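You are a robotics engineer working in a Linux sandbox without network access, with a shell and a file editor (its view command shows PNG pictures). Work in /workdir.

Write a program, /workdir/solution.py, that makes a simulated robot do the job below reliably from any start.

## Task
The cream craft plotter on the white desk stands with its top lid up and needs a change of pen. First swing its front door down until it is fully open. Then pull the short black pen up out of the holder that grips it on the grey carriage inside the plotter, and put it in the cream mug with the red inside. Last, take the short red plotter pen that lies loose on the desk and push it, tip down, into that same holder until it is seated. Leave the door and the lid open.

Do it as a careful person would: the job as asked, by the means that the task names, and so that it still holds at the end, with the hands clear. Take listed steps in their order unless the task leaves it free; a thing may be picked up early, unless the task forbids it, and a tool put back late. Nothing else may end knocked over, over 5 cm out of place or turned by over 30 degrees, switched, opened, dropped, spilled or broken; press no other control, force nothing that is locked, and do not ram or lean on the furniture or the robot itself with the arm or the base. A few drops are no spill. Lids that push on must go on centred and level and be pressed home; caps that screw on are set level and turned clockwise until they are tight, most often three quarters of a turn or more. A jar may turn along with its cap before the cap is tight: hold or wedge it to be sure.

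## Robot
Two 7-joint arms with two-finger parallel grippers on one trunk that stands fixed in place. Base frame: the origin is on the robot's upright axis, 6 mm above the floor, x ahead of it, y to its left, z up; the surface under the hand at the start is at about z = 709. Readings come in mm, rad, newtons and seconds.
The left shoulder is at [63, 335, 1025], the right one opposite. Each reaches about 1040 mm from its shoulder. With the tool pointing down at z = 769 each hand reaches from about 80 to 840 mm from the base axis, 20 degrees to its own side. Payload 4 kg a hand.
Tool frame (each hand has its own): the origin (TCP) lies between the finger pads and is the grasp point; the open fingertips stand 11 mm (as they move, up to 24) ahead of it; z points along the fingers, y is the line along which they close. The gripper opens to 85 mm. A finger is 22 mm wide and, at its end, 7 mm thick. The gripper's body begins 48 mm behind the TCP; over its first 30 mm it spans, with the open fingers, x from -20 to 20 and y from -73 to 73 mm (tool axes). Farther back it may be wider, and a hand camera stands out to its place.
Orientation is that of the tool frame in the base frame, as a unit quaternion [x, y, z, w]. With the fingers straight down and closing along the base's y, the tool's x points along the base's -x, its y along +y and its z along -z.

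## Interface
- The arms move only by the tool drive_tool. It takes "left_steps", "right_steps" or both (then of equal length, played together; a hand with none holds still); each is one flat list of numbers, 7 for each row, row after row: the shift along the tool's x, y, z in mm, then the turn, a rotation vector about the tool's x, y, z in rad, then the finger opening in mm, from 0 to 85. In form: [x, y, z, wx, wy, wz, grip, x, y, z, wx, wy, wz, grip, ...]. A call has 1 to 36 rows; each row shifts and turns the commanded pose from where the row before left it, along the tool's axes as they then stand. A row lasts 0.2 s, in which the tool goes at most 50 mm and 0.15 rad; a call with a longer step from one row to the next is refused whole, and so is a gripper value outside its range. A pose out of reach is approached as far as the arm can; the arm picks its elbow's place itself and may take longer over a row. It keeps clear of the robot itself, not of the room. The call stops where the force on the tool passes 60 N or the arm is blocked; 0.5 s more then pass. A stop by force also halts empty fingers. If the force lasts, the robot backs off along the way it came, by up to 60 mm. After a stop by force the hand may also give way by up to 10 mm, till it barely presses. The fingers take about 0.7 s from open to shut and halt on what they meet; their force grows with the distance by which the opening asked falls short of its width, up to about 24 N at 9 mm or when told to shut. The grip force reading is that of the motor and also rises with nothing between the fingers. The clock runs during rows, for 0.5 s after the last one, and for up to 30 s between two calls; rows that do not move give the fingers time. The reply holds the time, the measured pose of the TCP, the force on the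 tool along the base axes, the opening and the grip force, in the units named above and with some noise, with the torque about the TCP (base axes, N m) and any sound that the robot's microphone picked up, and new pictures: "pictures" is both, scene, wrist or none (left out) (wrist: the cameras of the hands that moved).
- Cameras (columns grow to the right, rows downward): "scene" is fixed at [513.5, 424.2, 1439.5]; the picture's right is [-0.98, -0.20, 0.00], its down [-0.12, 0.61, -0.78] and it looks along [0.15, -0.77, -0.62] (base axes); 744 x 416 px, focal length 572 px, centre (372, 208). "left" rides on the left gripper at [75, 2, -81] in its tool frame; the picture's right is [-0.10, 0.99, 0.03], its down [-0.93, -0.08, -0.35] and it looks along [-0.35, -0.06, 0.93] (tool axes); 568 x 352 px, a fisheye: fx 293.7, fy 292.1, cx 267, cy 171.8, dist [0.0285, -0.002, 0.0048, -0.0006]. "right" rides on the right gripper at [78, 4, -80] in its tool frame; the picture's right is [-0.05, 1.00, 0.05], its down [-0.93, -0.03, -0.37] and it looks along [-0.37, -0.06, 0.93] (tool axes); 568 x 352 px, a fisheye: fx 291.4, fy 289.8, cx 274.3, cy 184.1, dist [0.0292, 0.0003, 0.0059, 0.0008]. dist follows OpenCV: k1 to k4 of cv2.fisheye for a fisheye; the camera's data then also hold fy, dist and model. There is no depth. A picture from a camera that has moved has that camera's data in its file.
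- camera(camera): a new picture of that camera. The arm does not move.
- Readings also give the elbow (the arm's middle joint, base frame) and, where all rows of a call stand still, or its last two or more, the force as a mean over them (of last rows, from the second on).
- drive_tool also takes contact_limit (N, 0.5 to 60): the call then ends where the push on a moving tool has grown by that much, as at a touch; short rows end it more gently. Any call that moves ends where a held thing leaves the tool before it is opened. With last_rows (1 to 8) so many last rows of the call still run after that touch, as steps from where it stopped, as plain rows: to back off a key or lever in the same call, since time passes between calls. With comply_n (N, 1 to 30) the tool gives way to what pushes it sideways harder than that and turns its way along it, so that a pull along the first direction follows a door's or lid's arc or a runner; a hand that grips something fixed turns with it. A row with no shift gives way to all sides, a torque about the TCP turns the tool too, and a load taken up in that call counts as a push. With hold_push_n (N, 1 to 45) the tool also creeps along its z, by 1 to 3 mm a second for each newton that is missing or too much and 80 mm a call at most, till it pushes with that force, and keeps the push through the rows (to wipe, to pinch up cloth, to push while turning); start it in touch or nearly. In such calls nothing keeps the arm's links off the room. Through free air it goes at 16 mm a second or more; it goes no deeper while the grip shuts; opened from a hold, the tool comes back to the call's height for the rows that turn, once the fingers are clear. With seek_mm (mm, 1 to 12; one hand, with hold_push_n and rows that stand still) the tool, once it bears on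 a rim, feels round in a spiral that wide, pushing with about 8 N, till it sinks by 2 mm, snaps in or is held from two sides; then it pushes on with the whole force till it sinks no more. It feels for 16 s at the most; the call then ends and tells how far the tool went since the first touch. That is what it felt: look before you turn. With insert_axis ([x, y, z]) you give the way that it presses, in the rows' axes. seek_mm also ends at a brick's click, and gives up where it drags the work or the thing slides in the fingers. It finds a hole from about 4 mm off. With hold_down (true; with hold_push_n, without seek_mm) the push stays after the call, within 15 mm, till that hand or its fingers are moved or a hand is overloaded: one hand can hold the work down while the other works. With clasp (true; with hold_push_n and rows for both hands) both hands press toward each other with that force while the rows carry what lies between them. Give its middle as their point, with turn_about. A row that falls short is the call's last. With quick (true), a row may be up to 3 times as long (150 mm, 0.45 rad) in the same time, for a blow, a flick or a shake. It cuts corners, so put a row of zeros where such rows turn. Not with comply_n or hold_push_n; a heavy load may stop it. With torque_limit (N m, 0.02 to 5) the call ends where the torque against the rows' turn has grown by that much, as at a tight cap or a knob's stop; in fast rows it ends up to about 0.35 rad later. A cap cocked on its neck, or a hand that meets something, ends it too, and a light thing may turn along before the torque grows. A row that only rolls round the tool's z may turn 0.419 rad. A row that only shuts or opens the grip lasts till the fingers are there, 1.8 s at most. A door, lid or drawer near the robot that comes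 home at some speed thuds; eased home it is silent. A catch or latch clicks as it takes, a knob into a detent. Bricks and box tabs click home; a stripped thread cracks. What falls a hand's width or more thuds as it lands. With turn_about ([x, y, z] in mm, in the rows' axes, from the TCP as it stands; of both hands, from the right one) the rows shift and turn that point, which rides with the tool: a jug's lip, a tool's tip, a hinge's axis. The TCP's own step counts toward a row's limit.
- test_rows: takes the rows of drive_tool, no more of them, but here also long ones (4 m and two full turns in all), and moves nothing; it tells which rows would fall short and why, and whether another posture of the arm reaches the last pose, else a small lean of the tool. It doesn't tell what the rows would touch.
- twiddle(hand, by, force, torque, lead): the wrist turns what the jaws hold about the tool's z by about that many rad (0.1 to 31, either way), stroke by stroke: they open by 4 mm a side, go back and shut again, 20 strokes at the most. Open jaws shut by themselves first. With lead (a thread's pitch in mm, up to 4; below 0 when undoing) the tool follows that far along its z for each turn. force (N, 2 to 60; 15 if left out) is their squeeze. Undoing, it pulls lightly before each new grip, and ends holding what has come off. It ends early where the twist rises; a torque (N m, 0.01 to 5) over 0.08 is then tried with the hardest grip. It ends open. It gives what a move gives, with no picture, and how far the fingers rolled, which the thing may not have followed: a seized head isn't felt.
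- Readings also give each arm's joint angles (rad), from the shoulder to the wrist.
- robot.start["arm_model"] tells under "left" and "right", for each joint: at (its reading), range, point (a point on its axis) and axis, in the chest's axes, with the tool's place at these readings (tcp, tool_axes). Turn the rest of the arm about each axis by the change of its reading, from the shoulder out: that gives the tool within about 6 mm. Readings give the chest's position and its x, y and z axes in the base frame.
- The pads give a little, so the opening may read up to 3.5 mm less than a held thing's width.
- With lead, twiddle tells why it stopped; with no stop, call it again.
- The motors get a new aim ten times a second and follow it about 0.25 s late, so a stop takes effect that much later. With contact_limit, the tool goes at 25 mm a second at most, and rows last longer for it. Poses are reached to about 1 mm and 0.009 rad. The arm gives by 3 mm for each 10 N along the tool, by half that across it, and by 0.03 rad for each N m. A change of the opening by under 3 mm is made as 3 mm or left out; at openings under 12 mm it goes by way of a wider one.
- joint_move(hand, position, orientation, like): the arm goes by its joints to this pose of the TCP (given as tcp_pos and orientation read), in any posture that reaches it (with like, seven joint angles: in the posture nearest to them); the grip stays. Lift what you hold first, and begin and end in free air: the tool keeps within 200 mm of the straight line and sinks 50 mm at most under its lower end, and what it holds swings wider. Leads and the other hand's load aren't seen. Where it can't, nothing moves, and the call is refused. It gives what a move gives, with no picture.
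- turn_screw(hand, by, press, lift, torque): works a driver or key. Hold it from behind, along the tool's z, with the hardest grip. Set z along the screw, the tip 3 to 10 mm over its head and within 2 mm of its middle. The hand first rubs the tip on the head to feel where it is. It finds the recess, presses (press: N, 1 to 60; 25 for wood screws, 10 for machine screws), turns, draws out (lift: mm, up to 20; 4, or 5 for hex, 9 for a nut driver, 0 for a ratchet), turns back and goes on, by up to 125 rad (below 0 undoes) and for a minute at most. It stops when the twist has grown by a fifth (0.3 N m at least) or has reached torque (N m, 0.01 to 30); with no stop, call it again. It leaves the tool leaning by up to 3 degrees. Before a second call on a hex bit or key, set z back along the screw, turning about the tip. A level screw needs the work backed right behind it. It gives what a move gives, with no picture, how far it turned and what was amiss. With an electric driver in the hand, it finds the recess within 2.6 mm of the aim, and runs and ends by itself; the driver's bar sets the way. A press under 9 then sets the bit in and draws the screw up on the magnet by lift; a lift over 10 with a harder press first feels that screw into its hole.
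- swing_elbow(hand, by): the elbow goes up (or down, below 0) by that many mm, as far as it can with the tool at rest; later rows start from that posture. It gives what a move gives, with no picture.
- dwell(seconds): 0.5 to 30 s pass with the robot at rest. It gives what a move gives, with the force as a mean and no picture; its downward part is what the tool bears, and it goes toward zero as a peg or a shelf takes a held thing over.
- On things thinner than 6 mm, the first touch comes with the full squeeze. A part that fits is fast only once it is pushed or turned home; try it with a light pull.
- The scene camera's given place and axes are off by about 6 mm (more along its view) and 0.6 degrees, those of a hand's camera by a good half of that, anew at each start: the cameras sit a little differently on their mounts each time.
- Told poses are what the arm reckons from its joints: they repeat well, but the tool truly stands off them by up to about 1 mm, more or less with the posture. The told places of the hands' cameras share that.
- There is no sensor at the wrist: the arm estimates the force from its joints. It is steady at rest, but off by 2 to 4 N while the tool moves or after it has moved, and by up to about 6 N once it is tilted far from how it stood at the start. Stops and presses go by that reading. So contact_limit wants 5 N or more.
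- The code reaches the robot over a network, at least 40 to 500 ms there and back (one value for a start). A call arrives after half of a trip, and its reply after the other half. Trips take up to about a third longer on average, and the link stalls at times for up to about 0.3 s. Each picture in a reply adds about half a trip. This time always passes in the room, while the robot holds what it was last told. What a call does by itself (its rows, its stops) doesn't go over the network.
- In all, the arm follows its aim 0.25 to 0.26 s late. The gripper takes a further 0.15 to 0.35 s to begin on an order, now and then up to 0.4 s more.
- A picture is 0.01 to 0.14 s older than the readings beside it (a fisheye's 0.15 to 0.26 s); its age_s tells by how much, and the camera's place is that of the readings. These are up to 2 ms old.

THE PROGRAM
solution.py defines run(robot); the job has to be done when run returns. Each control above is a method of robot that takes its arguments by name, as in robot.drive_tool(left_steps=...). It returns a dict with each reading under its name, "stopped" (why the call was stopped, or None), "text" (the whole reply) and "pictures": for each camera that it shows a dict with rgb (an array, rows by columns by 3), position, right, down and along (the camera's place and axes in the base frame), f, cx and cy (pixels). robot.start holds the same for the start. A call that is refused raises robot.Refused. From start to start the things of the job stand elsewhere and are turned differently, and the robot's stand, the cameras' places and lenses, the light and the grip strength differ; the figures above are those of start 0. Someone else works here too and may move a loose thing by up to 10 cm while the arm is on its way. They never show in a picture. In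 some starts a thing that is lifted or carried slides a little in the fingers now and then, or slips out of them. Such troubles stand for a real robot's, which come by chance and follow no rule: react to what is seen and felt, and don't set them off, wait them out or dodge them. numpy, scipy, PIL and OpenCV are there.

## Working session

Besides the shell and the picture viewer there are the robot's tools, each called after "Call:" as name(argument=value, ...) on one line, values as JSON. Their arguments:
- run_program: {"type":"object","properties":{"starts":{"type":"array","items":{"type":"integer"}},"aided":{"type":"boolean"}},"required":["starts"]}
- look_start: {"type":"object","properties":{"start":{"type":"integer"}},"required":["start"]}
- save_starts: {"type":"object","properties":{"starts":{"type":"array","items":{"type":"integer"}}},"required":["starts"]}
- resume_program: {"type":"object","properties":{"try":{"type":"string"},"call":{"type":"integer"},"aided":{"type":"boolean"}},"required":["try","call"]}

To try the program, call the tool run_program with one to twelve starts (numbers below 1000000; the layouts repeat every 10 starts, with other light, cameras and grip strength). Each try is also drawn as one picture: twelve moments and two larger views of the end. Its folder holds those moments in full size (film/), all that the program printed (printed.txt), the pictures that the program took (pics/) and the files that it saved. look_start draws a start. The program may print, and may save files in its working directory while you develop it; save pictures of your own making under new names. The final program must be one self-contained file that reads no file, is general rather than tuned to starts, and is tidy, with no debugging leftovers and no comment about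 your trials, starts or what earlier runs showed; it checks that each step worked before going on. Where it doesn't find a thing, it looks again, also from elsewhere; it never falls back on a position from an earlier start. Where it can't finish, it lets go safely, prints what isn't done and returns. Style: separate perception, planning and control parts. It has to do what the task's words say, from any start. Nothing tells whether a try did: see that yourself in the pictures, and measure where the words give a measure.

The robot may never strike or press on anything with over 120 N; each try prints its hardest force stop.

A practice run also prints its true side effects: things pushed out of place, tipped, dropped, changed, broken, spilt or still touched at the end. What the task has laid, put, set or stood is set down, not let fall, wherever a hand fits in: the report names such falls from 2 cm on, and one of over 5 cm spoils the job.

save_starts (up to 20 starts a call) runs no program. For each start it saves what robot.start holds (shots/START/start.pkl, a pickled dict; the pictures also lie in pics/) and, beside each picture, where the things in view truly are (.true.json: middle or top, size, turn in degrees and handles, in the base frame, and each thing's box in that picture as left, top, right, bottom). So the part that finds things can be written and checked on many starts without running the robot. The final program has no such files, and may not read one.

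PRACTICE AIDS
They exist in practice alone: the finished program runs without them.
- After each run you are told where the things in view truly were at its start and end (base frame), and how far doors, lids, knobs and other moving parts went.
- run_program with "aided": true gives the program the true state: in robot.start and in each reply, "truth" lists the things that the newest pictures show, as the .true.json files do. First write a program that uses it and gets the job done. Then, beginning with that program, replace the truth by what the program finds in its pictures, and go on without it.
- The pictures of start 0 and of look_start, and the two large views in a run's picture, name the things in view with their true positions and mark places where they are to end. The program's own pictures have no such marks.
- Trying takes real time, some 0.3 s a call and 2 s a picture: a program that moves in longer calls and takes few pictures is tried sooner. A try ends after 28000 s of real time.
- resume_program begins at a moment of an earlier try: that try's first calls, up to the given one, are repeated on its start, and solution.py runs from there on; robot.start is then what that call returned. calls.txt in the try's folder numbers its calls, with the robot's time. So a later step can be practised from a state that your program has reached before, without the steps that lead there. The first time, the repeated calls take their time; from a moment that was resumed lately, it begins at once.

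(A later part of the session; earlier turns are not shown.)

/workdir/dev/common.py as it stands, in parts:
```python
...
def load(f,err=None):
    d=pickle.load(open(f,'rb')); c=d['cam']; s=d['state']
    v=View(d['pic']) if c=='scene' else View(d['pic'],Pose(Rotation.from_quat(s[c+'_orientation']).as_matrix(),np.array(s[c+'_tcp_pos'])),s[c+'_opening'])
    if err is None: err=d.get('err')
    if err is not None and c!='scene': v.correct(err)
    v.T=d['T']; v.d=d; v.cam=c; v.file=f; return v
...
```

```bash
cd /workdir && cat src/p2*.py
```

```text
# ======================================================================================
# Perception: the things of the job
# ======================================================================================

MAT_THICKNESS = 2.0


@dataclass(frozen=True)
class Mat:
    """The cutting mat before the plotter. Its frame is on the desk, x pointing to the wall."""
    frame: Pose
    depth: float
    width: float

    @property
    def params(self):
        return np.array([*self.frame.p, yaw_of(self.frame.R[:, 0]), self.depth, self.width])


def mat_solids(params):
    depth, width = params[4:6]
    return [level_pose(*params[:4]).world(
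        box((-depth / 2, depth / 2), (-width / 2, width / 2), (0, MAT_THICKNESS)))]


def find_mat(views):
    """Find the mat at the height at which the views agree best on where it is green."""
    best = (0.0, None, None)
    for height in np.arange(620.0, 801.0, 10.0):
        grid = level_grid(np.array([550.0, 50.0, height]), 960, 8.0)
        pixels = [view.project(grid) for view in views]
        votes = sum((view.sample(greenness, at) > 0.2) & view.shows(at)
                    for view, at in zip(views, pixels))
        for patch in patches(votes > 0, 400)[:1]:
            if votes[patch].mean() > best[0]:
                best = (votes[patch].mean(), grid[patch], height)
    if best[1] is None:
        return None
    corners = cv2.boxPoints(cv2.minAreaRect(best[1][:, :2].astype(np.float32)))
    short, long = sorted((corners[1] - corners[0], corners[2] - corners[1]), key=np.linalg.norm)
    middle = corners.mean(0)
    guess = [*middle, best[2], yaw_of(short * np.sign(short @ middle)),
             np.linalg.norm(short), np.linalg.norm(long)]
    params, _ = fit(views, Model(mat_solids, greenness, 0.1, spacing=6), guess,
                    [40, 40, 30, 0.2, 40, 40], reaches=(24, 16, 12))
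    plausible = 180 < params[4] < 370 and 1.1 * params[4] < params[5] < 540
    return Mat(level_pose(*params[:4]), *params[4:]) if plausible else None


def refine_mat(views, mat):
    params, on_edge = fit(views, Model(mat_solids, greenness, 0.1, spacing=6), mat.params,
                          [30, 30, 30, 0.1, 30, 30], reaches=(24, 16, 8, 4, 2, 2))
    return Mat(level_pose(*params[:4]), *params[4:]) if on_edge > 0.6 else None


@dataclass(frozen=True)
class Plotter:
    """The plotter. Its frame is on the desk under the middle of the door, x pointing inward."""
    frame: Pose
    scale: np.ndarray
    door_angle: float

    HINGE = 19.0
    BED = 22.0
    DOOR_TOP = 118.0
    BAY_END = 176.4
    TOP = 129.0
    FULLY_OPEN = 88 * DEG
    HOLDER_HOME = (61.0, -128.5, 69.3)
    HOLDER_SIDE = 18.6
    HOLDER_HEIGHT = 29.2
    HOLDER_TRAVEL = 8.5

    @staticmethod
    def of(params):
        return Plotter(level_pose(*params[:4]), params[4] + np.array([params[5], 0, params[6]]),
                       params[7])

    @staticmethod
    def behind(mat):
        """A first guess: the shut plotter along the mat's far edge."""
        return Plotter(mat.frame @ level_pose(mat.depth / 2 + 20, -20, 0, 0), np.ones(3), 0.0)

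    @property
    def yaw(self):
        return yaw_of(self.frame.R[:, 0])

    @property
    def params(self):
        depth, width, height = self.scale
        return np.array([*self.frame.p, self.yaw, width, depth - width, height - width,
                         self.door_angle])

    def at(self, points):
        """Where points of a plotter of nominal size are on this one."""
        return self.frame.world(np.asarray(points, float) * self.scale)

    def on_door(self, points, angle):
        """Where points that turn with the door are, when it is open by an angle."""
        hinge = self.HINGE * UP
        return self.at(Pose(rotation([0, -angle, 0]), hinge).world(points - hinge))

    def bears(self, point):
        """Whether the point is over the bed or the open door, and so not over the desk."""
        x, y, _ = self.frame.local(point) / self.scale
        return x > self.HINGE - self.DOOR_TOP and abs(y) < self.BAY_END


def plotter_solids(params):
    """The door, the raised lid and two edges of the right housing, all lighter than beside."""
    plotter = Plotter.of(params)
    width = (2.6 - Plotter.BAY_END, Plotter.BAY_END - 2.6)
    door = box((-2.3, 3.1), width, (15.5, Plotter.DOOR_TOP))
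    lid = np.vstack([box((x, x + 6), width, [z]) for x, z in ((125.3, 125.8), (130.3, 257))])
    foot, corner, back = plotter.at([[x, -Plotter.BAY_END, z]
                                     for x, z in ((-4, 25), (-4, Plotter.TOP), (125, Plotter.TOP))])
    return [plotter.on_door(door, plotter.door_angle), plotter.at(lid),
            np.array([foot, corner]), np.array([corner, back])]


def find_plotter(views, expected, size_known):
    """Find the plotter near where it is expected, and how far its door is open."""
    model = Model(plotter_solids, lightness, 0.04, spacing=6)
    shifts = lattice((-60, 60), (-60, 60), (0, 0), 4.0)
    tries = []
    for turn, angle in itertools.product(np.arange(-8, 9, 2) * DEG, np.arange(0, 89, 11) * DEG):
        params = replace(expected, door_angle=angle).params
        params[3] += turn
        scores = search(views, replace(model, spacing=16), params, shifts, 4)
        params[:3] += shifts[scores.argmax()]
        tries.append((scores.max(), params))
    size_spread = [0.001] * 3 if size_known else [0.1, 0.01, 0.01]
    params, on_edge = fit(views, model, max(tries, key=lambda one: one[0])[1],
                          [20, 20, 0.2, 0.1, *size_spread, 0.2], reaches=(14, 8, 4, 2, 2))
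    return Plotter.of(params) if on_edge > 0.65 else None


@dataclass(frozen=True)
class Pen:
    """A plotter pen by its middle, where the collar is, and the direction of its tip."""
    middle: np.ndarray
    direction: np.ndarray
    scale: float

    RADIUS = 5.2
    COLLAR = 8.3
    LYING_DIP = -4.5 * DEG

    @property
    def half_length(self):
        return 41.0 * self.scale

    @property
    def tip(self):
        return self.middle + self.half_length * self.direction

    @property
    def lying_frame(self):
        return Pose(axes(self.direction, UP), self.middle)

    def carried(self, pose):
        """The pen, given in the frame of a pose, in the frame outside it."""
        return Pen(pose.world(self.middle), pose.R @ self.direction, self.scale)

    def solids(self):
        """The rear part, the collar and the front part."""
        frame = Pose(axes(self.direction, np.array([0.61, 0.37, 0.7])), self.middle)
        parts = (lathed((self.RADIUS, -41), (self.RADIUS, -3.5)),
                 lathed((self.COLLAR, -3.5), (self.COLLAR, 0.3)),
                 lathed((self.RADIUS, 0.3), (self.RADIUS, 28), (0.6, 41)))
        return [frame.world(part * self.scale) for part in parts]


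@dataclass(frozen=True)
class Ink:
    """How a pen of one colour stands out, and how well it must match to be told from clutter."""
    name: str
    channel: object
    contrast: float
    least_match: float


BLACK = Ink("black", vividness, -0.04, 0.87)
RED = Ink("red", red_excess, 0.04, 0.6)


def find_holder(views, plotter):
    """The middle of the pen holder's mouth, from the dark slider beside it on its pale bar."""
    def riding(*parts):
        return lambda holder: [holder + part * plotter.scale @ plotter.frame.R.T for part in parts]

    def model_at(holder):
        pen = Pen(holder, -UP, plotter.scale[1])
        return Model(slider, brightness, -0.03, pen.solids()[:2], spacing=2)

    slider = riding(box((-10.7, 10.7), (-35.4, -10.7), (9, 15.8)),
                    box((-10.7, 10.7), (-16, -10.7), (-11, 15.8)))
    edge_on_bar = Model(riding(box([-10.7], (-33, -16), [9])), brightness, -0.12, spacing=2)
    shifts = lattice((-10, 10), (-10, 10), (0, 0), 2.0) @ plotter.frame.R.T
    tries = []
    for start in plotter.at(Plotter.HOLDER_HOME + lattice((-30, 30), (0, 280), (0, 0), 20.0)):
        scores = (search(views, model_at(start), start, shifts, 5)
                  + 1.5 * search(views, edge_on_bar, start, shifts, 5))
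        tries.append((scores.max(), start + shifts[scores.argmax()]))
    guess = max(tries, key=lambda one: one[0])[1]
    holder, on_edge = fit(views, model_at(guess), guess, [6, 6, 2], reaches=(10, 6, 4, 2, 2))
    return holder if on_edge > 0.5 else None


def find_holder_pen(views, plotter, holder, ink):
    """The pen of this colour that stands in the holder, however deep."""
    def solids(middle):
        return Pen(middle, -UP, plotter.scale[1]).solids()[:2]

    model = Model(solids, ink.channel, ink.contrast, spacing=2)
    shifts = lattice((0, 0), (0, 0), (-7, 36 if ink is RED else 24), 1.0)
    guess = holder + shifts[search(views, model, holder, shifts, 2).argmax()]
    middle, on_edge = fit(views, model, guess, [0.15, 0.15, 5], reaches=(4, 3, 2, 2))
    shaft = middle + np.linspace(8, 34, 10)[None, :, None] * UP
    red = np.median([view.sample(redness, view.project(shaft)) for view in views]) > 0.25
    return Pen(middle, -UP, plotter.scale[1]) if on_edge > 0.57 and red == (ink is RED) else None


def collar_gap(view, pen):
    """How much of the standing red pen shows between its collar and the holder's rim."""
    depths = np.arange(-15, 35, 0.25)
    near_side = pen.middle + 6 * unit((view.pose.p - pen.middle) * [1, 1, 0])
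    red = view.sample(red_excess, view.project(near_side - depths[None, :, None] * UP))[0]
    return depths[np.argmax((red < 0.3 * np.median(red[depths < 0])) & (depths > 0))]


def lying_pen(params):
    x, y, z, yaw, dip, scale = params
    return Pen(np.array([x, y, z]), aim(yaw, dip)[:, 2], scale)


def pen_shapes(view, ink, centre, reach):
    """The middle and the yaw of each patch round a centre that could be a lying pen."""
    grid = level_grid(centre, reach, 1.5)
    pixels = view.project(grid)
    mask = view.sample(redness, pixels) > 0.25
    if ink is BLACK:
        level = view.sample(ink.channel, pixels)
        mask = ~mask & (level < 0.78 * cv2.morphologyEx(level, cv2.MORPH_CLOSE, np.ones((17, 17))))
        mask = cv2.morphologyEx(mask.astype(np.uint8), cv2.MORPH_OPEN, np.ones((3, 3))) > 0
    mask = (mask & view.shows(pixels)).astype(np.uint8)
    for patch in patches(cv2.morphologyEx(mask, cv2.MORPH_CLOSE, np.ones((3, 3))), 130):
        points = grid[patch]
        variances, directions = np.linalg.eigh(np.cov(points[:, :2].T))
        width, length = np.sqrt(12 * variances)
        if 35 < length < 115 and width < min(32, length / 2):
            yield points.mean(0), yaw_of(directions[:, 1])


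def has_ends(view, pen, ink):
    """Whether the pen's colour stops at both its ends, unlike that of a long slit or cord."""
    along = np.array([-49, -30, -20, -10, 10, 20, 49]) * pen.scale
    level = view.sample(ink.channel, view.project(pen.middle + [np.outer(along, pen.direction)]))[0]
    return np.min((np.median(level[1:-1]) - level[[0, -1]]) / ink.contrast) > 2


def find_lying_pen(view, ink, centre, reach, scale):
    """The pen that lies within reach of a centre, with its middle at that height."""
    model = Model(lambda params: lying_pen(params).solids(), ink.channel, ink.contrast, spacing=2)
    shifts = lattice((-20, 20), (-20, 20), (0, 0), 1.5)
    tries = []
    for (middle, yaw), flip in itertools.product(pen_shapes(view, ink, centre, reach), (0, np.pi)):
        params = np.array([*middle, yaw + flip, Pen.LYING_DIP, scale])
        scores = search([view], replace(model, spacing=5), params, shifts, 2)
        params[:3] += shifts[scores.argmax()]
        tries.append((scores.max(), params))
    found = []
    for _, guess in sorted(tries, key=lambda one: -one[0])[:6]:
        params, on_edge = fit([view], model, guess, [10, 10, 0.3, 0.3, 0.01, 0.03], (6, 4, 2, 2))
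        score = search([view], model, params, np.zeros((1, 3)), 1.5)[0]
        match = (on_edge + score) / 2 * Outline(view, model, params).share_in_sight
        if on_edge > 0.75 and match > ink.least_match and has_ends(view, lying_pen(params), ink):
            found.append((match, lying_pen(params)))
    return max(found, key=lambda one: one[0])[1] if found else None


def red_extent(view, pen):
    """Where the red pen in the fingers is seen to begin and to end, measured from its middle."""
    along, across = np.meshgrid(np.arange(-70, 60, 0.25), np.arange(-4, 5))
    pixels = view.project(pen.middle + along[..., None] * pen.direction
                          + across[..., None] * view.tool.R[:, 1])
    red = np.any((view.sample(redness, pixels) > 0.2) & view.shows(pixels), axis=0, keepdims=True)
    runs = patches(cv2.morphologyEx(red.astype(np.uint8), cv2.MORPH_CLOSE, np.ones((1, 41))), 40)
    return along[:1][runs[0]][[0, -1]] if runs else np.zeros(2)


@dataclass(frozen=True)
class Mug:
    """The mug by the middle and the inner radius of its mouth."""
    mouth: np.ndarray
    radius: float

    FLOOR = 9.0


def find_mug(views, centre, reach, known=None):
    """The mug whose mouth is within reach of a centre: a wide red disc in a pale rim."""
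    model = Model(lambda params: [ring(params[3], 0, 48) + params[:3]], paleness, -0.12)
    grid = level_grid(centre, reach, 4.0)
    rises = (0, 0) if known else (-16, 16)
    shifts = lattice((-28, 28), (-28, 28), rises, 4.0)
    spread, least = ([20, 20, 0.5, 0.5], 0.65) if known else ([20, 20, 10, 5], 0.8)
    found = []
    for view in views:
        pixels = view.project(grid)
        for patch in patches((view.sample(redness, pixels) > 0.25) & view.shows(pixels), 40)[:4]:
            guess = np.append(grid[patch].mean(0), known.radius if known else 42.0)
            guess[:3] += shifts[search(views, model, guess, shifts, 5).argmax()]
            params, on_edge = fit(views, model, guess, spread, reaches=(12, 8, 4, 2))
            score = search(views, model, params, np.zeros((1, 3)), 2)[0]
            if on_edge > least and 37 < params[3] < 54 and abs(params[2] - centre[2]) < 25:
                found.append((score, Mug(params[:3], params[3])))
    return max(found, key=lambda one: one[0])[1] if found else None


def mug_stands(view, mug):
    """Whether what the view shows of the mug's rim is where it should be."""
    model = Model(lambda mouth: [ring(mug.radius, 0, 48) + mouth], paleness, -0.12)
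    mouth, on_edge = fit([view], model, mug.mouth, [3, 3, 0.2], reaches=(12, 6, 3))
    return on_edge > 0.6 and np.linalg.norm(mouth - mug.mouth) < 8


def pen_shade(view, mug, desk_height):
    """How much darker than both its sides the darkest pen-wide bar across the mug's floor is."""
    middle = np.append(mug.mouth[:2], desk_height + Mug.FLOOR + Pen.COLLAR)
    strips = box(np.arange(-32, 33), np.arange(-28, 29), [0]).reshape(65, 57, 3)
    shades = []
    for yaw in np.arange(0, 180, 6) * DEG:
        pixels = view.project(level_pose(*middle, yaw).world(strips))
        level = cv2.blur(view.sample(brightness, pixels), (9, 7))
        shades.append(np.percentile(np.minimum(level[:-20], level[20:]) - level[10:-10], 25, 1))
    return np.max(shades)


@dataclass
class Scene:
    """What is known of the workplace so far."""
    mat: Mat
    plotter: Plotter
    holder: np.ndarray = None
    mug: Mug = None
    failed_poses: tuple = ()

    @property
    def likely_holder(self):
        return self.plotter.at(Plotter.HOLDER_HOME) if self.holder is None else self.holder
```

```bash
cd /workdir && cat dev/common.py; cat > dev/t_v.py <<'EOF'
import sys, pickle, glob, numpy as np, cv2
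ims=[]
for a in sys.argv[2:]:
    run,n=a.split(':')
    f=glob.glob(f'/workdir/runs/{run}/v{int(n):03d}_*.pkl')[0]
    d=pickle.load(open(f,'rb')); im=np.ascontiguousarray(d['pic']['rgb'][...,::-1]).astype(np.uint8)
    cv2.putText(im,a,(5,20),0,0.6,(255,0,0),2); ims.append(im)
c=int(sys.argv[1])
while len(ims)%c: ims.append(ims[0]*0)
cv2.imwrite('/workdir/dev/o.png',np.vstack([np.hstack(ims[i:i+c]) for i in range(0,len(ims),c)]))
EOF
python3 dev/t_v.py 2 036_start77:99 036_start77:103 036_start76:117 036_start76:84 036_start76:88 036_start76:92
```

```text
import sys,pickle,json,glob,time,os
for _f in sorted(glob.glob('/workdir/src/p*.py')): exec(compile(open(_f).read(),_f,'exec'))
np.set_printoptions(precision=2, suppress=True, linewidth=170)
def name(t):
    n=t['name']
    return n+('_up' if t['tilt']<30 else '_flat') if n=='plotter pen' else n
def shot(s):
    st=pickle.load(open(f'/workdir/shots/{s}/start.pkl','rb')); T={}
    for f in glob.glob(f'/workdir/shots/{s}/pics/*.true.json'):
        for t in json.load(open(f))['things']: T[name(t)]=t
    V={c:View(p,*(() if c=='scene' else (Pose(Rotation.from_quat(st[c+'_orientation']).as_matrix(),np.array(st[c+'_tcp_pos'])),st[c+'_opening']))) for c,p in st['pictures'].items()}
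    return st,V,T
SHOTS=sorted(int(os.path.basename(d)) for d in glob.glob('/workdir/shots/*'))
def draw(view,sets,k=2,crop=None,gamma=0.75):
    im=cv2.resize((255*(np.clip(view.rgb[:,:,::-1],0,255)/255.)**gamma).astype(np.uint8),None,fx=k,fy=k,interpolation=cv2.INTER_CUBIC)
    for pts,col in zip(sets,[(0,255,255),(255,0,255),(255,255,0),(0,255,0)]*5):
        for u in view.project(pts): cv2.circle(im,(int(((u[0]+.5)*k-.5)*16),int(((u[1]+.5)*k-.5)*16)),12,col,-1,cv2.LINE_AA,4)
    if crop is not None:
        if len(crop)==3:
            c=view.project(crop[0]); w,h=crop[1:]; x=int(np.clip(c[0]-w/2,0,view.rgb.shape[1]-w)); y=int(np.clip(c[1]-h/2,0,view.rgb.shape[0]-h)); crop=(x,y,x+w,y+h)
        im=im[int(crop[1]*k):int(crop[1]*k)+int((crop[3]-crop[1])*k),int(crop[0]*k):int(crop[0]*k)+int((crop[2]-crop[0])*k)]
    return im
def sheet(ims,cols,f='/workdir/dev/o.png'):
    h=max(i.shape[0] for i in ims); w=max(i.shape[1] for i in ims)
    ims=[cv2.copyMakeBorder(i,0,h-i.shape[0],0,w-i.shape[1],cv2.BORDER_CONSTANT) for i in ims]
    while len(ims)%cols: ims.append(ims[0]*0)
    cv2.imwrite(f,np.vstack([np.hstack(ims[i:i+cols]) for i in range(0,len(ims),cols)]))
def load(f,err=None):
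    d=pickle.load(open(f,'rb')); c=d['cam']; s=d['state']
    v=View(d['pic']) if c=='scene' else View(d['pic'],Pose(Rotation.from_quat(s[c+'_orientation']).as_matrix(),np.array(s[c+'_tcp_pos'])),s[c+'_opening'])
    if err is None: err=d.get('err')
    if err is not None and c!='scene': v.correct(err)
    v.T=d['T']; v.d=d; v.cam=c; v.file=f; return v
def loads(run,tag,err=None): return [load(f,err) for f in sorted(glob.glob(f'{run}/v*_{tag}.pkl'))]
def start_views(run):
    st=pickle.load(open(run+'/start.pkl','rb'))
    return [View(p,*(() if c=='scene' else (Pose(Rotation.from_quat(st[c+'_orientation']).as_matrix(),np.array(st[c+'_tcp_pos'])),st[c+'_opening']))) for c,p in st['pictures'].items()]
def runs(pat): return sorted(glob.glob('/workdir/runs/'+pat),key=lambda r:(r.split('_start')[0],int(r.split('start')[-1].split('_')[0])))
CAL=pickle.load(open('/workdir/dev/cal.pkl','rb'))
def cal_of(run):
    for k,v in CAL.items():
        if os.path.basename(k)==os.path.basename(run): return v
def plane(v,o,ex,ey,xr,yr,k=6,grid=10,gamma=0.7):
    x,y=np.meshgrid(np.arange(xr[0],xr[1],1/k),np.arange(yr[1],yr[0],-1/k))
    uv=v.project(o+x[...,None]*ex+y[...,None]*ey).astype(np.float32)
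    im=cv2.remap(v.d['pic']['rgb'],uv,None,cv2.INTER_CUBIC)[:,:,::-1]
    im=np.ascontiguousarray((255*(im/255.)**gamma).astype(np.uint8))
    for gx in range(int(np.ceil(xr[0]/grid))*grid,xr[1],grid):
        cv2.putText(im,str(gx),(int((gx-xr[0])*k)-6,12),0,0.4,(255,0,0))
        for gy in range(int(np.ceil(yr[0]/grid))*grid,yr[1],grid):
            cv2.circle(im,(int((gx-xr[0])*k),int((yr[1]-gy)*k)),1,(255,0,0),-1)
            cv2.putText(im,str(gy),(0,int((yr[1]-gy)*k)+4),0,0.4,(255,0,0))
    return im
def true_frame(run):
    T=loads(run,'plotter')[0].T; D=T['plotter front door']; C=T['craft plotter']
    return level_pose(*D['centre'][:2],C['foot_top_z'][0],yaw_of(np.cross(-unit(D['axis']),UP))), C['size'][0]/510
def selfcal(run):
    V=loads(run,'*')
    for c in ('left','right'):
        W=[v for v in V if v.cam==c]
        if W:
            e=mount_error([v for v in W if v.opening>84][(2 if c=='left' and '007' in run else 0):][:4])
            for v in W: v.correct(e)
    return lambda tag:[v for v in V if v.file.endswith('_'+tag+'.pkl')]
_fit=fit; FITS=[]
def fit(*a,**k):
    r=_fit(*a,**k); FITS.append(r); return r
def state(run,n):
    """arms, scene, view of the newest picture up to call n"""
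    run='/workdir/runs/'+run; st=pickle.load(open(run+'/start.pkl','rb'))
    class F: start=st
    rig=Rig(F); f=[f for f in sorted(glob.glob(run+'/v*.pkl')) if int(f.split('/')[-1][1:4])<=n][-1]
    v=load(f); m,p,H,mug=v.d['scene']
    return [h.arm for h in rig.hands],Scene(Mat(level_pose(*m[:4]),*m[4:]),Plotter.of(p),H,mug and Mug(*mug)),v
def why(arm,S,opening,pose,held=None,below=3):
    p=Planner(arm,S,opening,held); a=arm.posture(pose)
    return 'strain %.2f (%d,%d,%d)'%(arm.strain(pose),a[0],a[1]/DEG,a[2]/DEG),{k:round(float(g),1) for k,g in zip(p.obstacles,p.gaps(pose)) if g<below}
```

View /workdir/dev/o.png

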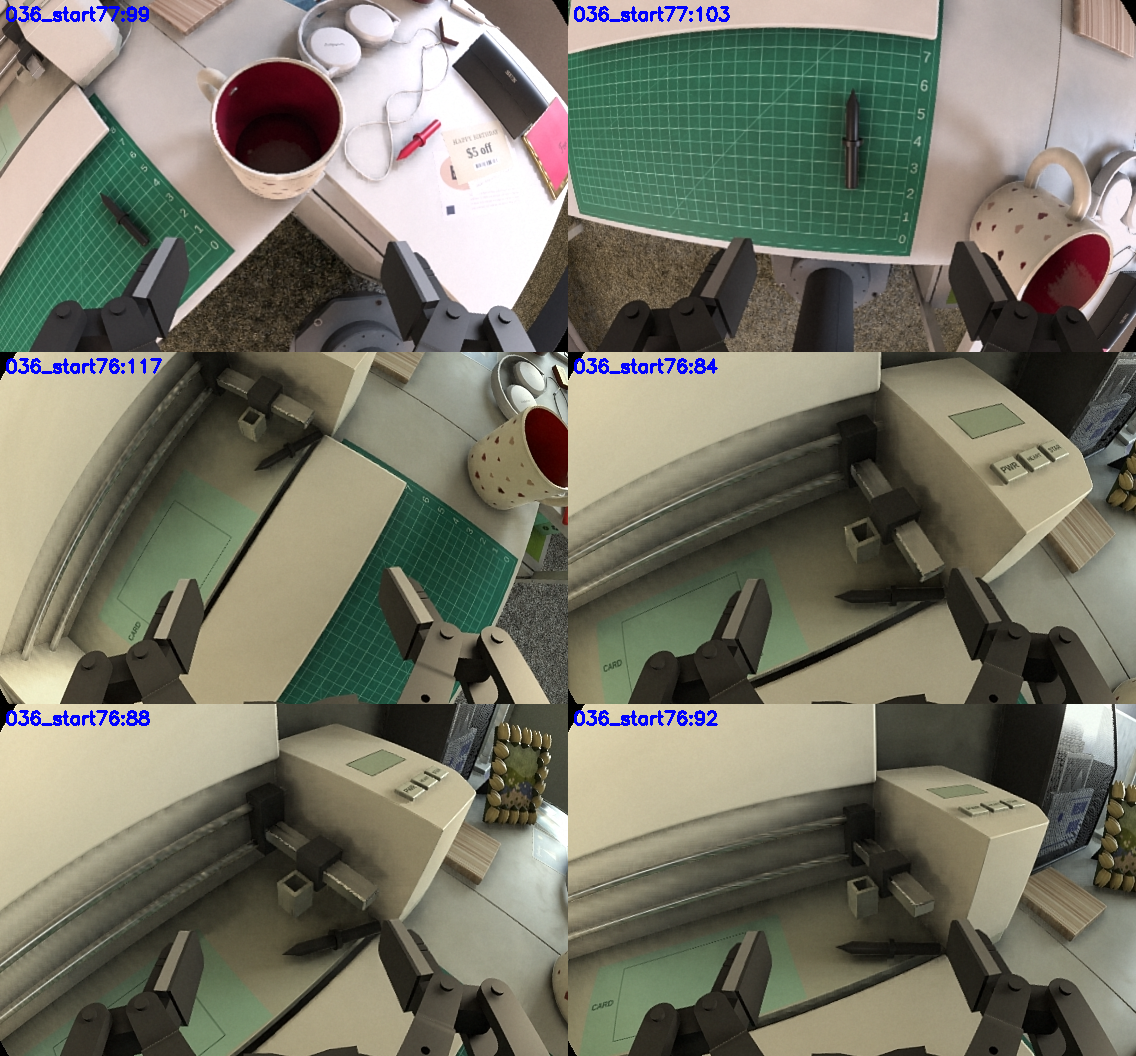

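```bash
cd /workdir && cat src/p3_*.py src/p3b*.py
```

```text
# ======================================================================================
# Planning: reach, clearance and routes
# ======================================================================================

TRAVEL_GAP = 20.0
CLUTTER_HEIGHT = 55.0


class Arm:
    """What an arm can reach with its elbow up, and how its camera sits on the tool."""

    def __init__(self, model, chest, mount):
        joints = np.array([*model["point"][1::2], model["tcp"]])
        self.shoulder, self.mount = chest.world(joints[0]), mount
        limbs = np.diff(joints, axis=0)
        self.upper, self.lower, self.hand = np.linalg.norm(limbs, axis=1)
        self.roll_signs = np.sign(np.sum(limbs[1:] * model["axis"][4::2], axis=1))
        self.model = model

    def tool_at(self, angles):
        """The tool's pose in the chest's frame at these joint angles."""
        model, moved = self.model, level_pose(0, 0, 0, 0)
        for point, axis, turn in zip(model["point"], model["axis"], angles - model["at"]):
            moved = moved @ placing(rotation(turn * unit(axis)), point, point)
        return moved @ Pose(np.transpose(model["tool_axes"]), model["tcp"])

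    def forearm(self, pose):
        """The forearm's frame at the wrist: z points along it and x to its upper side."""
        wrist = pose.world([0, 0, -self.hand])
        stretch = np.linalg.norm(wrist - self.shoulder)
        cosine = (self.lower**2 + stretch**2 - self.upper**2) / (2 * self.lower * stretch)
        slope = rotation([0, -np.arccos(np.clip(cosine, -1, 1)), 0])
        return Pose(axes(wrist - self.shoulder, UP) @ slope, wrist)

    def posture(self, pose):
        """The wrist's distance from the shoulder, its bend and its twist."""
        forearm = self.forearm(pose)
        bend = swing(forearm.R[:, 2], pose.R[:, 2])
        twist = yaw_of((rotation(bend) @ forearm.R).T @ pose.R[:, 0])
        return np.linalg.norm(forearm.p - self.shoulder), np.linalg.norm(bend), twist

    def strain(self, pose):
        """How near the pose is to the limits of the arm, which lie at 1."""
        stretch, bend, twist = self.posture(pose)
        slack = self.upper + self.lower - stretch
        twist_limit = np.interp(bend / DEG, (25, 45), (170, 145)) * DEG
        return max(abs(slack - 230) / 218, bend / (108 * DEG), abs(twist) / twist_limit)

    def path(self, poses, step, turn_step):
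        """The poses that follow the first, a step apart, rolling the way the wrist allows."""
        steps = []
        for a, b in zip(poses, poses[1:]):
            turn = swing(a.R[:, 2], b.R[:, 2])
            twist = self.posture(b)[2] - self.posture(a)[2]
            roll = twist + wrap(yaw_of((rotation(turn) @ a.R).T @ b.R[:, 0]) - twist)
            count = 1 + int(max(np.linalg.norm(b.p - a.p) / step,
                                np.linalg.norm([*turn, roll]) / turn_step))
            steps += [Pose(rotation(share * turn) @ a.R @ rotation(share * roll * UP),
                           a.p + share * (b.p - a.p)) for share in np.arange(1, count + 1) / count]
        return steps

    def limb_points(self, pose):
        """Points on the wrist and on the forearm, with the elbow either up or half way down."""
        forearm = self.forearm(pose)
        sunk = Pose(axes(forearm.p - self.shoulder, UP), forearm.p)
        limb = np.vstack([ring(52, z, 8) for z in np.arange(45, -self.lower, -35)])
        return np.vstack([forearm.world(limb), sunk.world(limb)])

    @property
    def rest(self):
        """A pose high up on the arm's own side, out of the way of the other one."""
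        return Pose(aim(0.0, 90 * DEG), self.shoulder * [1, 1.3, 1] + [270, 0, 105])


@functools.lru_cache(maxsize=None)
def hand_points(opening):
    """Points on the edges of the fingers, the gripper and the camera, in the tool frame."""
    solids = finger_solids(opening) + [
        box((-20, 20), (-64, 64), (-78, -52)), box((-60, 0), (-30, 30), (-120, -80)),
        box((0, 100), (-28, 28), (-112, -68))]
    points = [ring(45, z, 16) for z in range(-80, -310, -15)]
    for solid in solids:
        for a, b, _ in solid[ConvexHull(solid).simplices]:
            points += [solid, np.linspace(a, b, 2 + int(np.linalg.norm(b - a) / 5))]
    return np.unique(np.round(np.vstack(points), 1), axis=0)


def block(frame, xs, ys, zs, margin):
    """An obstacle, as a function that tells how far some points keep from it."""
    low, high = np.array([xs, ys, zs], float).T

    def gap(points):
        local = frame.local(points)
        return np.maximum(low - local, local - high).max(1).min() - margin
    return gap


def tube(top, inner, outer, margin):
    def gap(points):
        radius = np.linalg.norm((points - top)[:, :2], axis=1)
        return np.max([inner - radius, radius - outer, points[:, 2] - top[2]], 0).min() - margin
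    return gap


def obstacles(scene):
    """All that the arms keep clear of, by name. The desk's ends count as full of tall things."""
    plotter, far, end = scene.plotter, 2000, Plotter.BAY_END

    def part(xs, ys, zs, margin, frame=plotter.frame):
        return block(frame, *np.array([xs, ys, zs]) * plotter.scale[:, None], margin)

    hinge = Pose(plotter.frame.R @ rotation([0, -plotter.door_angle, 0]),
                 plotter.at(Plotter.HINGE * UP))
    holder = Pose(plotter.frame.R, scene.likely_holder)
    found = {
        "desk": part((-far, far), (-far, far), (-far, 0), 0),
        "bed": part((0, 150), (-end, end), (0, Plotter.BED), 0),
        "door": part((-3, 3), (-end, end), (0, Plotter.DOOR_TOP - Plotter.HINGE), 0, hinge),
        "lid": part((120, far), (-end, end), (0, 260), 4),
        "right housing": part((-4, far), (-265, -end), (0, Plotter.TOP), 5),
        "keys": part((2, 50), (-255, -end - 4), (0, Plotter.TOP + 5), 8),
        "left housing": part((-4, far), (end, 250), (0, Plotter.TOP), 5),
        "tools": part((45, far), (end, 240), (0, 185), 5),
        "slider": part((-10.7, 10.7), (-35.4, -10.7), (-40, 15.8), 1.5, holder),
        "bar": part((-50, 60), (-33, -16), (-40, 9), 1.5, holder),
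        "wall": part((170, far), (-far, far), (0, far), 0),
        "lamp": part((-30, far), (-far, 0), (420, far), 0),
        "left end": part((-21, far), (234, far), (0, 310), 0),
        "right end": part((0, far), (-far, -320), (0, far), 0),
        "right corner": part((-130, far), (-far, -440), (0, 200), 0),
        "side desk's end": part((-far, far), (-far, -560), (0, 90), 0),
        "trunk": tube(far * UP, -far, 190, 0)}
    if scene.mug is None:
        found["mug"] = part((-far, far), (-far, far), (0, 110), 0)
    else:
        mouth, radius = scene.mug.mouth, scene.mug.radius
        found["mug"] = tube(mouth, radius, radius + 5, 3)
        found["mug's handle"] = tube(mouth - 8 * UP, radius, radius + 48, 0)
    return found


@dataclass(frozen=True)
class Plan:
    cost: float
    arm: Arm
    poses: list


def cheapest(plans):
    return min(filter(None, plans), key=lambda plan: plan.cost, default=None)


class Planner:
    """Chooses poses and routes for an arm, with its jaws so far open and a pen in them or not."""

    def __init__(self, arm, scene, opening, held=None):
        self.arm, self.scene, self.obstacles = arm, scene, obstacles(scene)
        self.points = np.vstack([hand_points(round(opening)), *(held.solids() if held else [])])

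    def gaps(self, pose, ignored=()):
        points = np.vstack([pose.world(self.points), self.arm.limb_points(pose)])
        return np.array([gap(points) for name, gap in self.obstacles.items()
                         if name not in ignored])

    def is_clear(self, poses, gaps, ignored=()):
        return all(np.all(self.gaps(pose, ignored) >= gaps) for pose in poses)

    def best(self, options, ignored=(), gap=0.0):
        """The plan of the cheapest option that is in reach and clear, or None."""
        def extra_cost(poses):
            failures = sum(poses[-1].is_near(pose, 20, 8 * DEG) for pose in self.scene.failed_poses)
            return 2 * max(map(self.arm.strain, poses)) ** 8 + 2 * failures

        rated = [(cost + extra_cost(poses), poses) for cost, poses in options]
        for cost, poses in sorted(rated, key=lambda one: one[0]):
            if (max(map(self.arm.strain, poses)) < 1 and self.is_clear(poses, gap, ignored)
                    and self.is_clear(self.arm.path(poses, 15, 0.2), gap, ignored)):
                return Plan(cost, self.arm, poses)
        return None

    def routes(self, start, goal):
        """The clear ways to a goal as lists of poses, shortest first."""
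        def raised(pose, height):
            return pose.shifted(UP * max(0, self.scene.mat.frame.p[2] + height - pose.p[2]))

        direct = self.arm.path([start, goal], 20, 0.1)
        half = direct[len(direct) // 2]
        inward = 110 * unit((self.arm.shoulder - half.p) * [1, 1, 0])
        over_mat = Pose(half.R, np.append(self.scene.mat.frame.p[:2], half.p[2]))
        steeper = Pose(rotation(swing(half.R[:, 2], -UP) / 2) @ half.R, half.p)
        vias = (half, half.shifted(inward), half.shifted(-inward), over_mat, steeper)
        ways = [[start, goal]]
        for height, via in itertools.product((0, 90, 140, 190, 260, 340), vias):
            up, via, over = (raised(pose, height) for pose in (start, via, goal))
            ways += [[start, *between, goal]
                     for between in ([via], [up, via], [via, over], [up, via, over])]
        ways.sort(key=lambda way: len(way) + sum(np.linalg.norm(b.p - a.p)
                                                 for a, b in zip(way, way[1:])))
        wanted = [CLUTTER_HEIGHT if name == "desk" else TRAVEL_GAP for name in self.obstacles]
        gaps = np.min([wanted, self.gaps(start), self.gaps(goal)], axis=0) - 1
        strain = max(1.0, self.arm.strain(start), self.arm.strain(goal)) + 0.02
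        for least, way in itertools.product((gaps, np.minimum(gaps, gaps / 2)), ways):
            path = self.arm.path(way, 20, 0.12)
            if all(self.arm.strain(pose) < strain for pose in path) and self.is_clear(path, least):
                yield way[1:]


# ======================================================================================
# Planning: the steps of the job
# ======================================================================================

WIDE_OPEN = 85.0
AROUND_PEN = 22.0
OFF_PEN = 17.0
ON_PEN = 2 * Pen.RADIUS
AROUND_DOOR = 60.0
ON_DOOR = 40.0
OVER_HOLDER = 10.0
SURFACES = ("desk", "bed", "door")
RELAY_COST = 4.0


def easy_pose(arm, scene):
    """A pose high over the mat that is well within the limits of the arm."""
    spots = scene.mat.frame.world(box([-80], (0, -100, 100, -200), [280]))
    poses = [Pose(aim(yaw_of(spot - arm.shoulder), dip * DEG), spot)
             for dip in (55, 70, 85) for spot in spots]
    return min(poses, key=lambda pose: max(arm.strain(pose), 0.75))


def plan_look(planner, target, yaw, dip, distance, freedom):
    """A pose from which the camera faces a target, turned by up to freedom from the yaw."""
    options = []
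    for turn, tilt, back in itertools.product(np.linspace(-1, 1, 9), (0, -8, 8, -16, 16, -28),
                                              (0, -30, 40, 90)):
        R = aim(yaw + turn * freedom, dip + tilt * DEG)
        pose = placing(R, planner.arm.mount.world([0, 0, distance + back]), target)
        options.append((abs(turn) + abs(tilt) / 12 + abs(back) / 50, [pose]))
    return planner.best(options, gap=12.0)


def plan_overlook(arm, scene, spot):
    """A pose from which to look down on a spot of the desk."""
    if np.linalg.norm((spot - arm.shoulder)[:2]) > 900:
        return None
    return plan_look(Planner(arm, scene, WIDE_OPEN), spot, yaw_of(spot - arm.shoulder),
                     55 * DEG, 290, 30 * DEG)


def plan_peek(arm, scene):
    """A pose from which to look straight down into the mug."""
    mouth = scene.mug.mouth
    return plan_look(Planner(arm, scene, WIDE_OPEN), mouth, yaw_of(mouth - arm.shoulder),
                     68 * DEG, 190, 20 * DEG)


def pry_poses(plotter, side, turn, dip):
    """Lever the door off its catch, so that the plotter isn't dragged along with it.

    One finger hooks behind the door's end, on the left for a side of 1, and the other stands on
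    the housing beside it, and the hand turns about that one. It comes in turned toward that side.
    The poses: above, set, turned, pulled back and lifted.
    """
    roll = np.pi / 2 + np.arctan(np.tan(turn + 38 * DEG) * np.sin(dip))
    R = aim(plotter.yaw + side * turn, dip, side * roll)
    corner = np.array([-11, side * ON_DOOR / 2, 0])
    hook = plotter.frame.R.T @ R @ (-2 * corner)
    depth = hook[2] + (hook[0] - 7) * np.tan(dip) / np.cos(turn)
    place = (plotter.at([0, side * Plotter.BAY_END, Plotter.DOOR_TOP])
             + plotter.frame.R @ [-1, side * 15, -depth])
    begun, turned = (placing(rotation(-side * angle * UP) @ R, corner + fingertip(ON_DOOR) * UP,
                             place) for angle in (0, 25 * DEG))
    pulled = turned.shifted(plotter.frame.R @ [-50, 0, -16])
    return [begun.shifted(75 * UP), begun, turned, pulled, pulled.shifted(85 * UP)]


def plan_pry(arm, scene):
    """Pry at the door's left end if that can be done, which is away from the keys and the pen."""
    planner, plans = Planner(arm, scene, AROUND_DOOR), []
    for side, housing, cost in ((1, "left housing", 0), (-1, "right housing", 4)):
        options = [(cost + abs(turn - 10) / 15 + abs(dip - 50) / 8 + flip / 2,
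                    [pose @ level_pose(0, 0, 0, flip * np.pi)
                     for pose in pry_poses(scene.plotter, side, turn * DEG, dip * DEG)])
                   for turn, dip, flip in itertools.product(range(0, 41, 10), (42, 50, 60), (0, 1))]
        plans.append(planner.best(options, ("door", housing)))
    return cheapest(plans)


def plan_sweep(arm, scene):
    """Bring the free door down with the shut fingertips on its inner face, coming from above."""
    plotter, options = scene.plotter, []
    angles = np.linspace(plotter.door_angle - 20 * DEG, Plotter.FULLY_OPEN + 3 * DEG, 9)
    for turn, dip, y in itertools.product((0, -20, 20), (50, 65, 40), (0, 70, -50)):
        R = aim(plotter.yaw + turn * DEG, dip * DEG)
        poses = [placing(R, [-11, 0, fingertip(0)], plotter.on_door(np.array([3, y, 96]), angle))
                 for angle in angles]
        cost = abs(turn) / 20 + abs(dip - 50) / 10 + abs(y) / 100
        options.append((cost, [poses[0].shifted(70 * UP), *poses]))
    return Planner(arm, scene, 0).best(options, ("door",))


def gripped(slant, inset, depth, scale):
    """A pen in the tool frame, across the pads with its tip away from the camera.

    The slant turns the tip to the front. The pads' middle is inset from the pen's rear end,
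    and there the fingertips reach past its axis by the depth.
    """
    direction = np.array([-np.cos(slant), 0.0, np.sin(slant)])
    held = Pen((fingertip(ON_PEN) - depth) * UP, direction, scale)
    return replace(held, middle=held.middle + (held.half_length - inset) * direction)


def upright(held, yaw):
    """Tool axes that point toward a yaw and let the held pen hang tip down."""
    return aim(yaw, np.arctan2(held.direction[2], -held.direction[0]))


def ways_into_bay(scene):
    """The costs and the yaws of reaching for the holder, which is close to the right housing."""
    return [(abs(turn + 25) / 25, scene.plotter.yaw + turn * DEG) for turn in range(-50, 21, 5)]


def plan_pull(arm, scene, pen, slant):
    """Take the pen out of the holder. The poses: drawn back, lifted, before it and on it."""
    held, options = gripped(slant, 8.0, 8.0, pen.scale), []
    for cost, yaw in ways_into_bay(scene):
        on = placing(upright(held, yaw), held.middle, pen.middle)
        lifted = on.shifted((scene.holder[2] + 16 - pen.tip[2]) * UP)
        options.append((cost, [lifted.shifted(-90 * heading(yaw)), lifted,
                               on.shifted(-60 * on.R[:, 2] + 10 * UP), on]))
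    return Planner(arm, scene, AROUND_PEN).best(options)


def desk_grasp(pen, slant=0.0, lean=0.0):
    """The pose that has a lying pen between fingertips that touch the desk.

    They take its rear part, or the front part, which lies higher, if the hand leans aside.
    """
    held = gripped(slant, 57.0 if lean else 14.0, 4.5, pen.scale)
    leaning = pen.lying_frame.R @ rotation(lean * UP)
    on = placing(leaning @ axes(held.direction, -UP).T, held.middle, pen.middle)
    lowest = on.world(finger_solids(AROUND_PEN)[:2])[..., 2].min()
    desk = pen.middle[2] - Pen.COLLAR * pen.scale
    return on.shifted(leaning[:, 0] * (desk - lowest) / leaning[2, 0])


def plan_pickup(arm, scene, pen, slant, lean):
    """Take a lying pen. The poses: well above it, just above it and on it."""
    on, planner = desk_grasp(pen, slant, lean), Planner(arm, scene, AROUND_PEN)
    cost = 6 * abs(np.sin(slant)) + 10 * abs(lean)
    homeward = unit((arm.shoulder - on.p) * [1, 1, 0])
    options = [(cost + back / 60, [on.shifted(115 * UP + back * homeward), on.shifted(35 * UP), on])
               for back in (0, 30)]
    return (planner.best(options, SURFACES) or planner.best(
        [(cost + 10, poses) for cost, poses in options], (*SURFACES, "mug's handle")))


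def plan_laying(arm, scene, held, receiver):
    """Lay the held pen on the mat, handy for the receiver. The poses: above it and down."""
    options = []
    for x, y, turn in itertools.product((-45, -20), (-40, 20, -100, 80), range(-120, 121, 30)):
        spot = scene.mat.frame.world([x, y, MAT_THICKNESS + Pen.COLLAR * held.scale])
        yaw = yaw_of(receiver.shoulder - spot) + turn * DEG
        pen = lying_pen([*spot, yaw, Pen.LYING_DIP, held.scale])
        down = placing(pen.lying_frame.R @ axes(held.direction, -UP).T, held.middle, spot)
        lowest = scene.mat.frame.local(down.world(finger_solids(ON_PEN)[0]))[:, 2].min()
        down = down.shifted(max(0, MAT_THICKNESS - lowest) * UP)
        strain = receiver.strain(desk_grasp(pen))
        if strain < 0.95:
            cost = np.hypot(x + 45, y + 40) / 100 + 2 * strain**4
            options.append((cost, [down.shifted(60 * UP), down]))
    return Planner(arm, scene, AROUND_PEN).best(options, ("desk",))


def plan_lowering(arm, scene, held):
    """Lean the held pen in the mug, as low as the rim lets.

    The poses: with the mug in sight over the fingertips, above it and inside it.
    """
    mug, planner, options = scene.mug, Planner(arm, scene, OFF_PEN, held), []
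    floor = np.append(mug.mouth[:2], scene.mat.frame.p[2] + Mug.FLOOR)
    for turn, lean, inward in itertools.product((0, -30, 30), range(5, 46, 10), (8, 16, 24, 40)):
        yaw = yaw_of(mug.mouth - arm.shoulder) + turn * DEG
        R = upright(held, yaw) @ rotation([0, -lean * DEG, 0])
        standing = placing(R, held.tip, floor - (mug.radius - inward) * heading(yaw))
        points = standing.world(planner.points) - mug.mouth
        on_rim = abs(np.linalg.norm(points[:, :2], axis=1) - mug.radius - 2.5) < 6
        drop = 3.5 - points[on_rim, 2].min(initial=3.5)
        if drop < 35:
            above = standing.shifted((mug.mouth[2] - floor[2] + 25) * UP)
            eye, ahead = above.world([arm.mount.p, [25, 0, fingertip(ON_PEN)]])
            sighted = eye + (ahead - eye) * (mug.mouth - eye)[2] / (ahead - eye)[2]
            cost = abs(turn) / 90 + drop / 4 + (45 - lean) / 30
            options.append((cost, [above.shifted(mug.mouth - sighted), above,
                                   standing.shifted(drop * UP)]))
    return planner.best(options)


def plan_insertion(arm, scene, held):
    """Put the held pen into the holder. The poses: before it, over it and as deep as can be."""
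    if held.direction[0] > 0 or held.middle[0] > -15:
        return None
    options = []
    for (cost, yaw), short in itertools.product(ways_into_bay(scene), (4, 7, 10, 14, 18)):
        R = upright(held, yaw)
        over = placing(R, held.tip, scene.holder + OVER_HOLDER * UP)
        options.append((cost + short / 10, [over.shifted(15 * UP - 70 * heading(yaw)), over,
                                            placing(R, held.middle, scene.holder + short * UP)]))
    return Planner(arm, scene, AROUND_PEN).best(options)


def plan_push(arm, scene, pen):
    """Push the standing pen by its very top. The poses: before it, on it and right down."""
    options = []
    for (cost, yaw), slant in itertools.product(ways_into_bay(scene), (35, 25, 10)):
        held = gripped(slant * DEG, 3.0, 8.0, pen.scale)
        on = placing(upright(held, yaw), held.middle, pen.middle)
        lowest = on.shifted((scene.likely_holder[2] - 6 - pen.middle[2]) * UP)
        before = on.shifted(-50 * on.R[:, 2] + 15 * UP)
        options.append((cost + (35 - slant) / 25, [before, on, lowest]))
    return Planner(arm, scene, AROUND_PEN).best(options)


def plan_pinch(arm, scene, pen):
    """Get one finger under the holder and the other over the pen. The poses: before and on."""
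    scale, dip, options = scene.plotter.scale[1], 25 * DEG, []
    for (cost, yaw), side in itertools.product(ways_into_bay(scene), (-1, 1)):
        R, ahead = aim(yaw, dip, side * 90 * DEG), heading(yaw)
        corner = Plotter.HOLDER_SIDE / 2 * scale * abs(ahead @ scene.plotter.frame.R).sum()
        under = (scene.holder - Plotter.HOLDER_HEIGHT * scale * UP - corner * ahead
                 + (corner - 6) / np.cos(dip) * R[:, 2])
        width = abs((pen.middle + pen.half_length * UP + Pen.RADIUS * ahead - under) @ R[:, 1])
        on = placing(R, [0, side * width / 2, fingertip(width)], under)
        if width < WIDE_OPEN - 4:
            options.append((cost + (13 - corner) / 2, [on.shifted(-60 * R[:, 2]), on]))
    return Planner(arm, scene, WIDE_OPEN).best(options)


def plan_relay(arm, arms, scene, held, delivery):
    """Lay the held pen down for whichever arm can make the delivery with a new grip."""
    fresh = gripped(15 * DEG, 14.0, 4.5, held.scale)
    receiving = cheapest(delivery(other, scene, fresh) for other in arms)
    laying = receiving and plan_laying(arm, scene, held, receiving.arm)
    return laying and replace(laying, cost=RELAY_COST + laying.cost + receiving.cost)


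def plan_taking(arms, scene, pen, delivery):
    """The arm and the grip that suit the pen and its delivery; the first arm is preferred."""
    if pen.direction[2] < -0.9:
        takings = [plan_pull(arm, scene, pen, slant * DEG)
                   for arm, slant in itertools.product(arms, (45, 35, 25, 10))]
    else:
        takings = [plan_pickup(arm, scene, pen, (end + slant) * DEG, lean * DEG)
                   for arm, end, slant, lean in itertools.product(
                       arms, (0, 180), range(-40, 41, 10), range(-22, 23, 11))]
    plans = []
    for taking in sorted(filter(None, takings), key=lambda plan: plan.cost)[:12]:
        if plans and taking.cost > cheapest(plans).cost:
            break
        held = pen.carried(taking.poses[-1].inverse())
        then = (delivery(taking.arm, scene, held)
                or plan_relay(taking.arm, arms, scene, held, delivery))
        if then:
            plans.append(replace(taking, cost=taking.cost + then.cost + arms.index(taking.arm)))
    return cheapest(plans)
```

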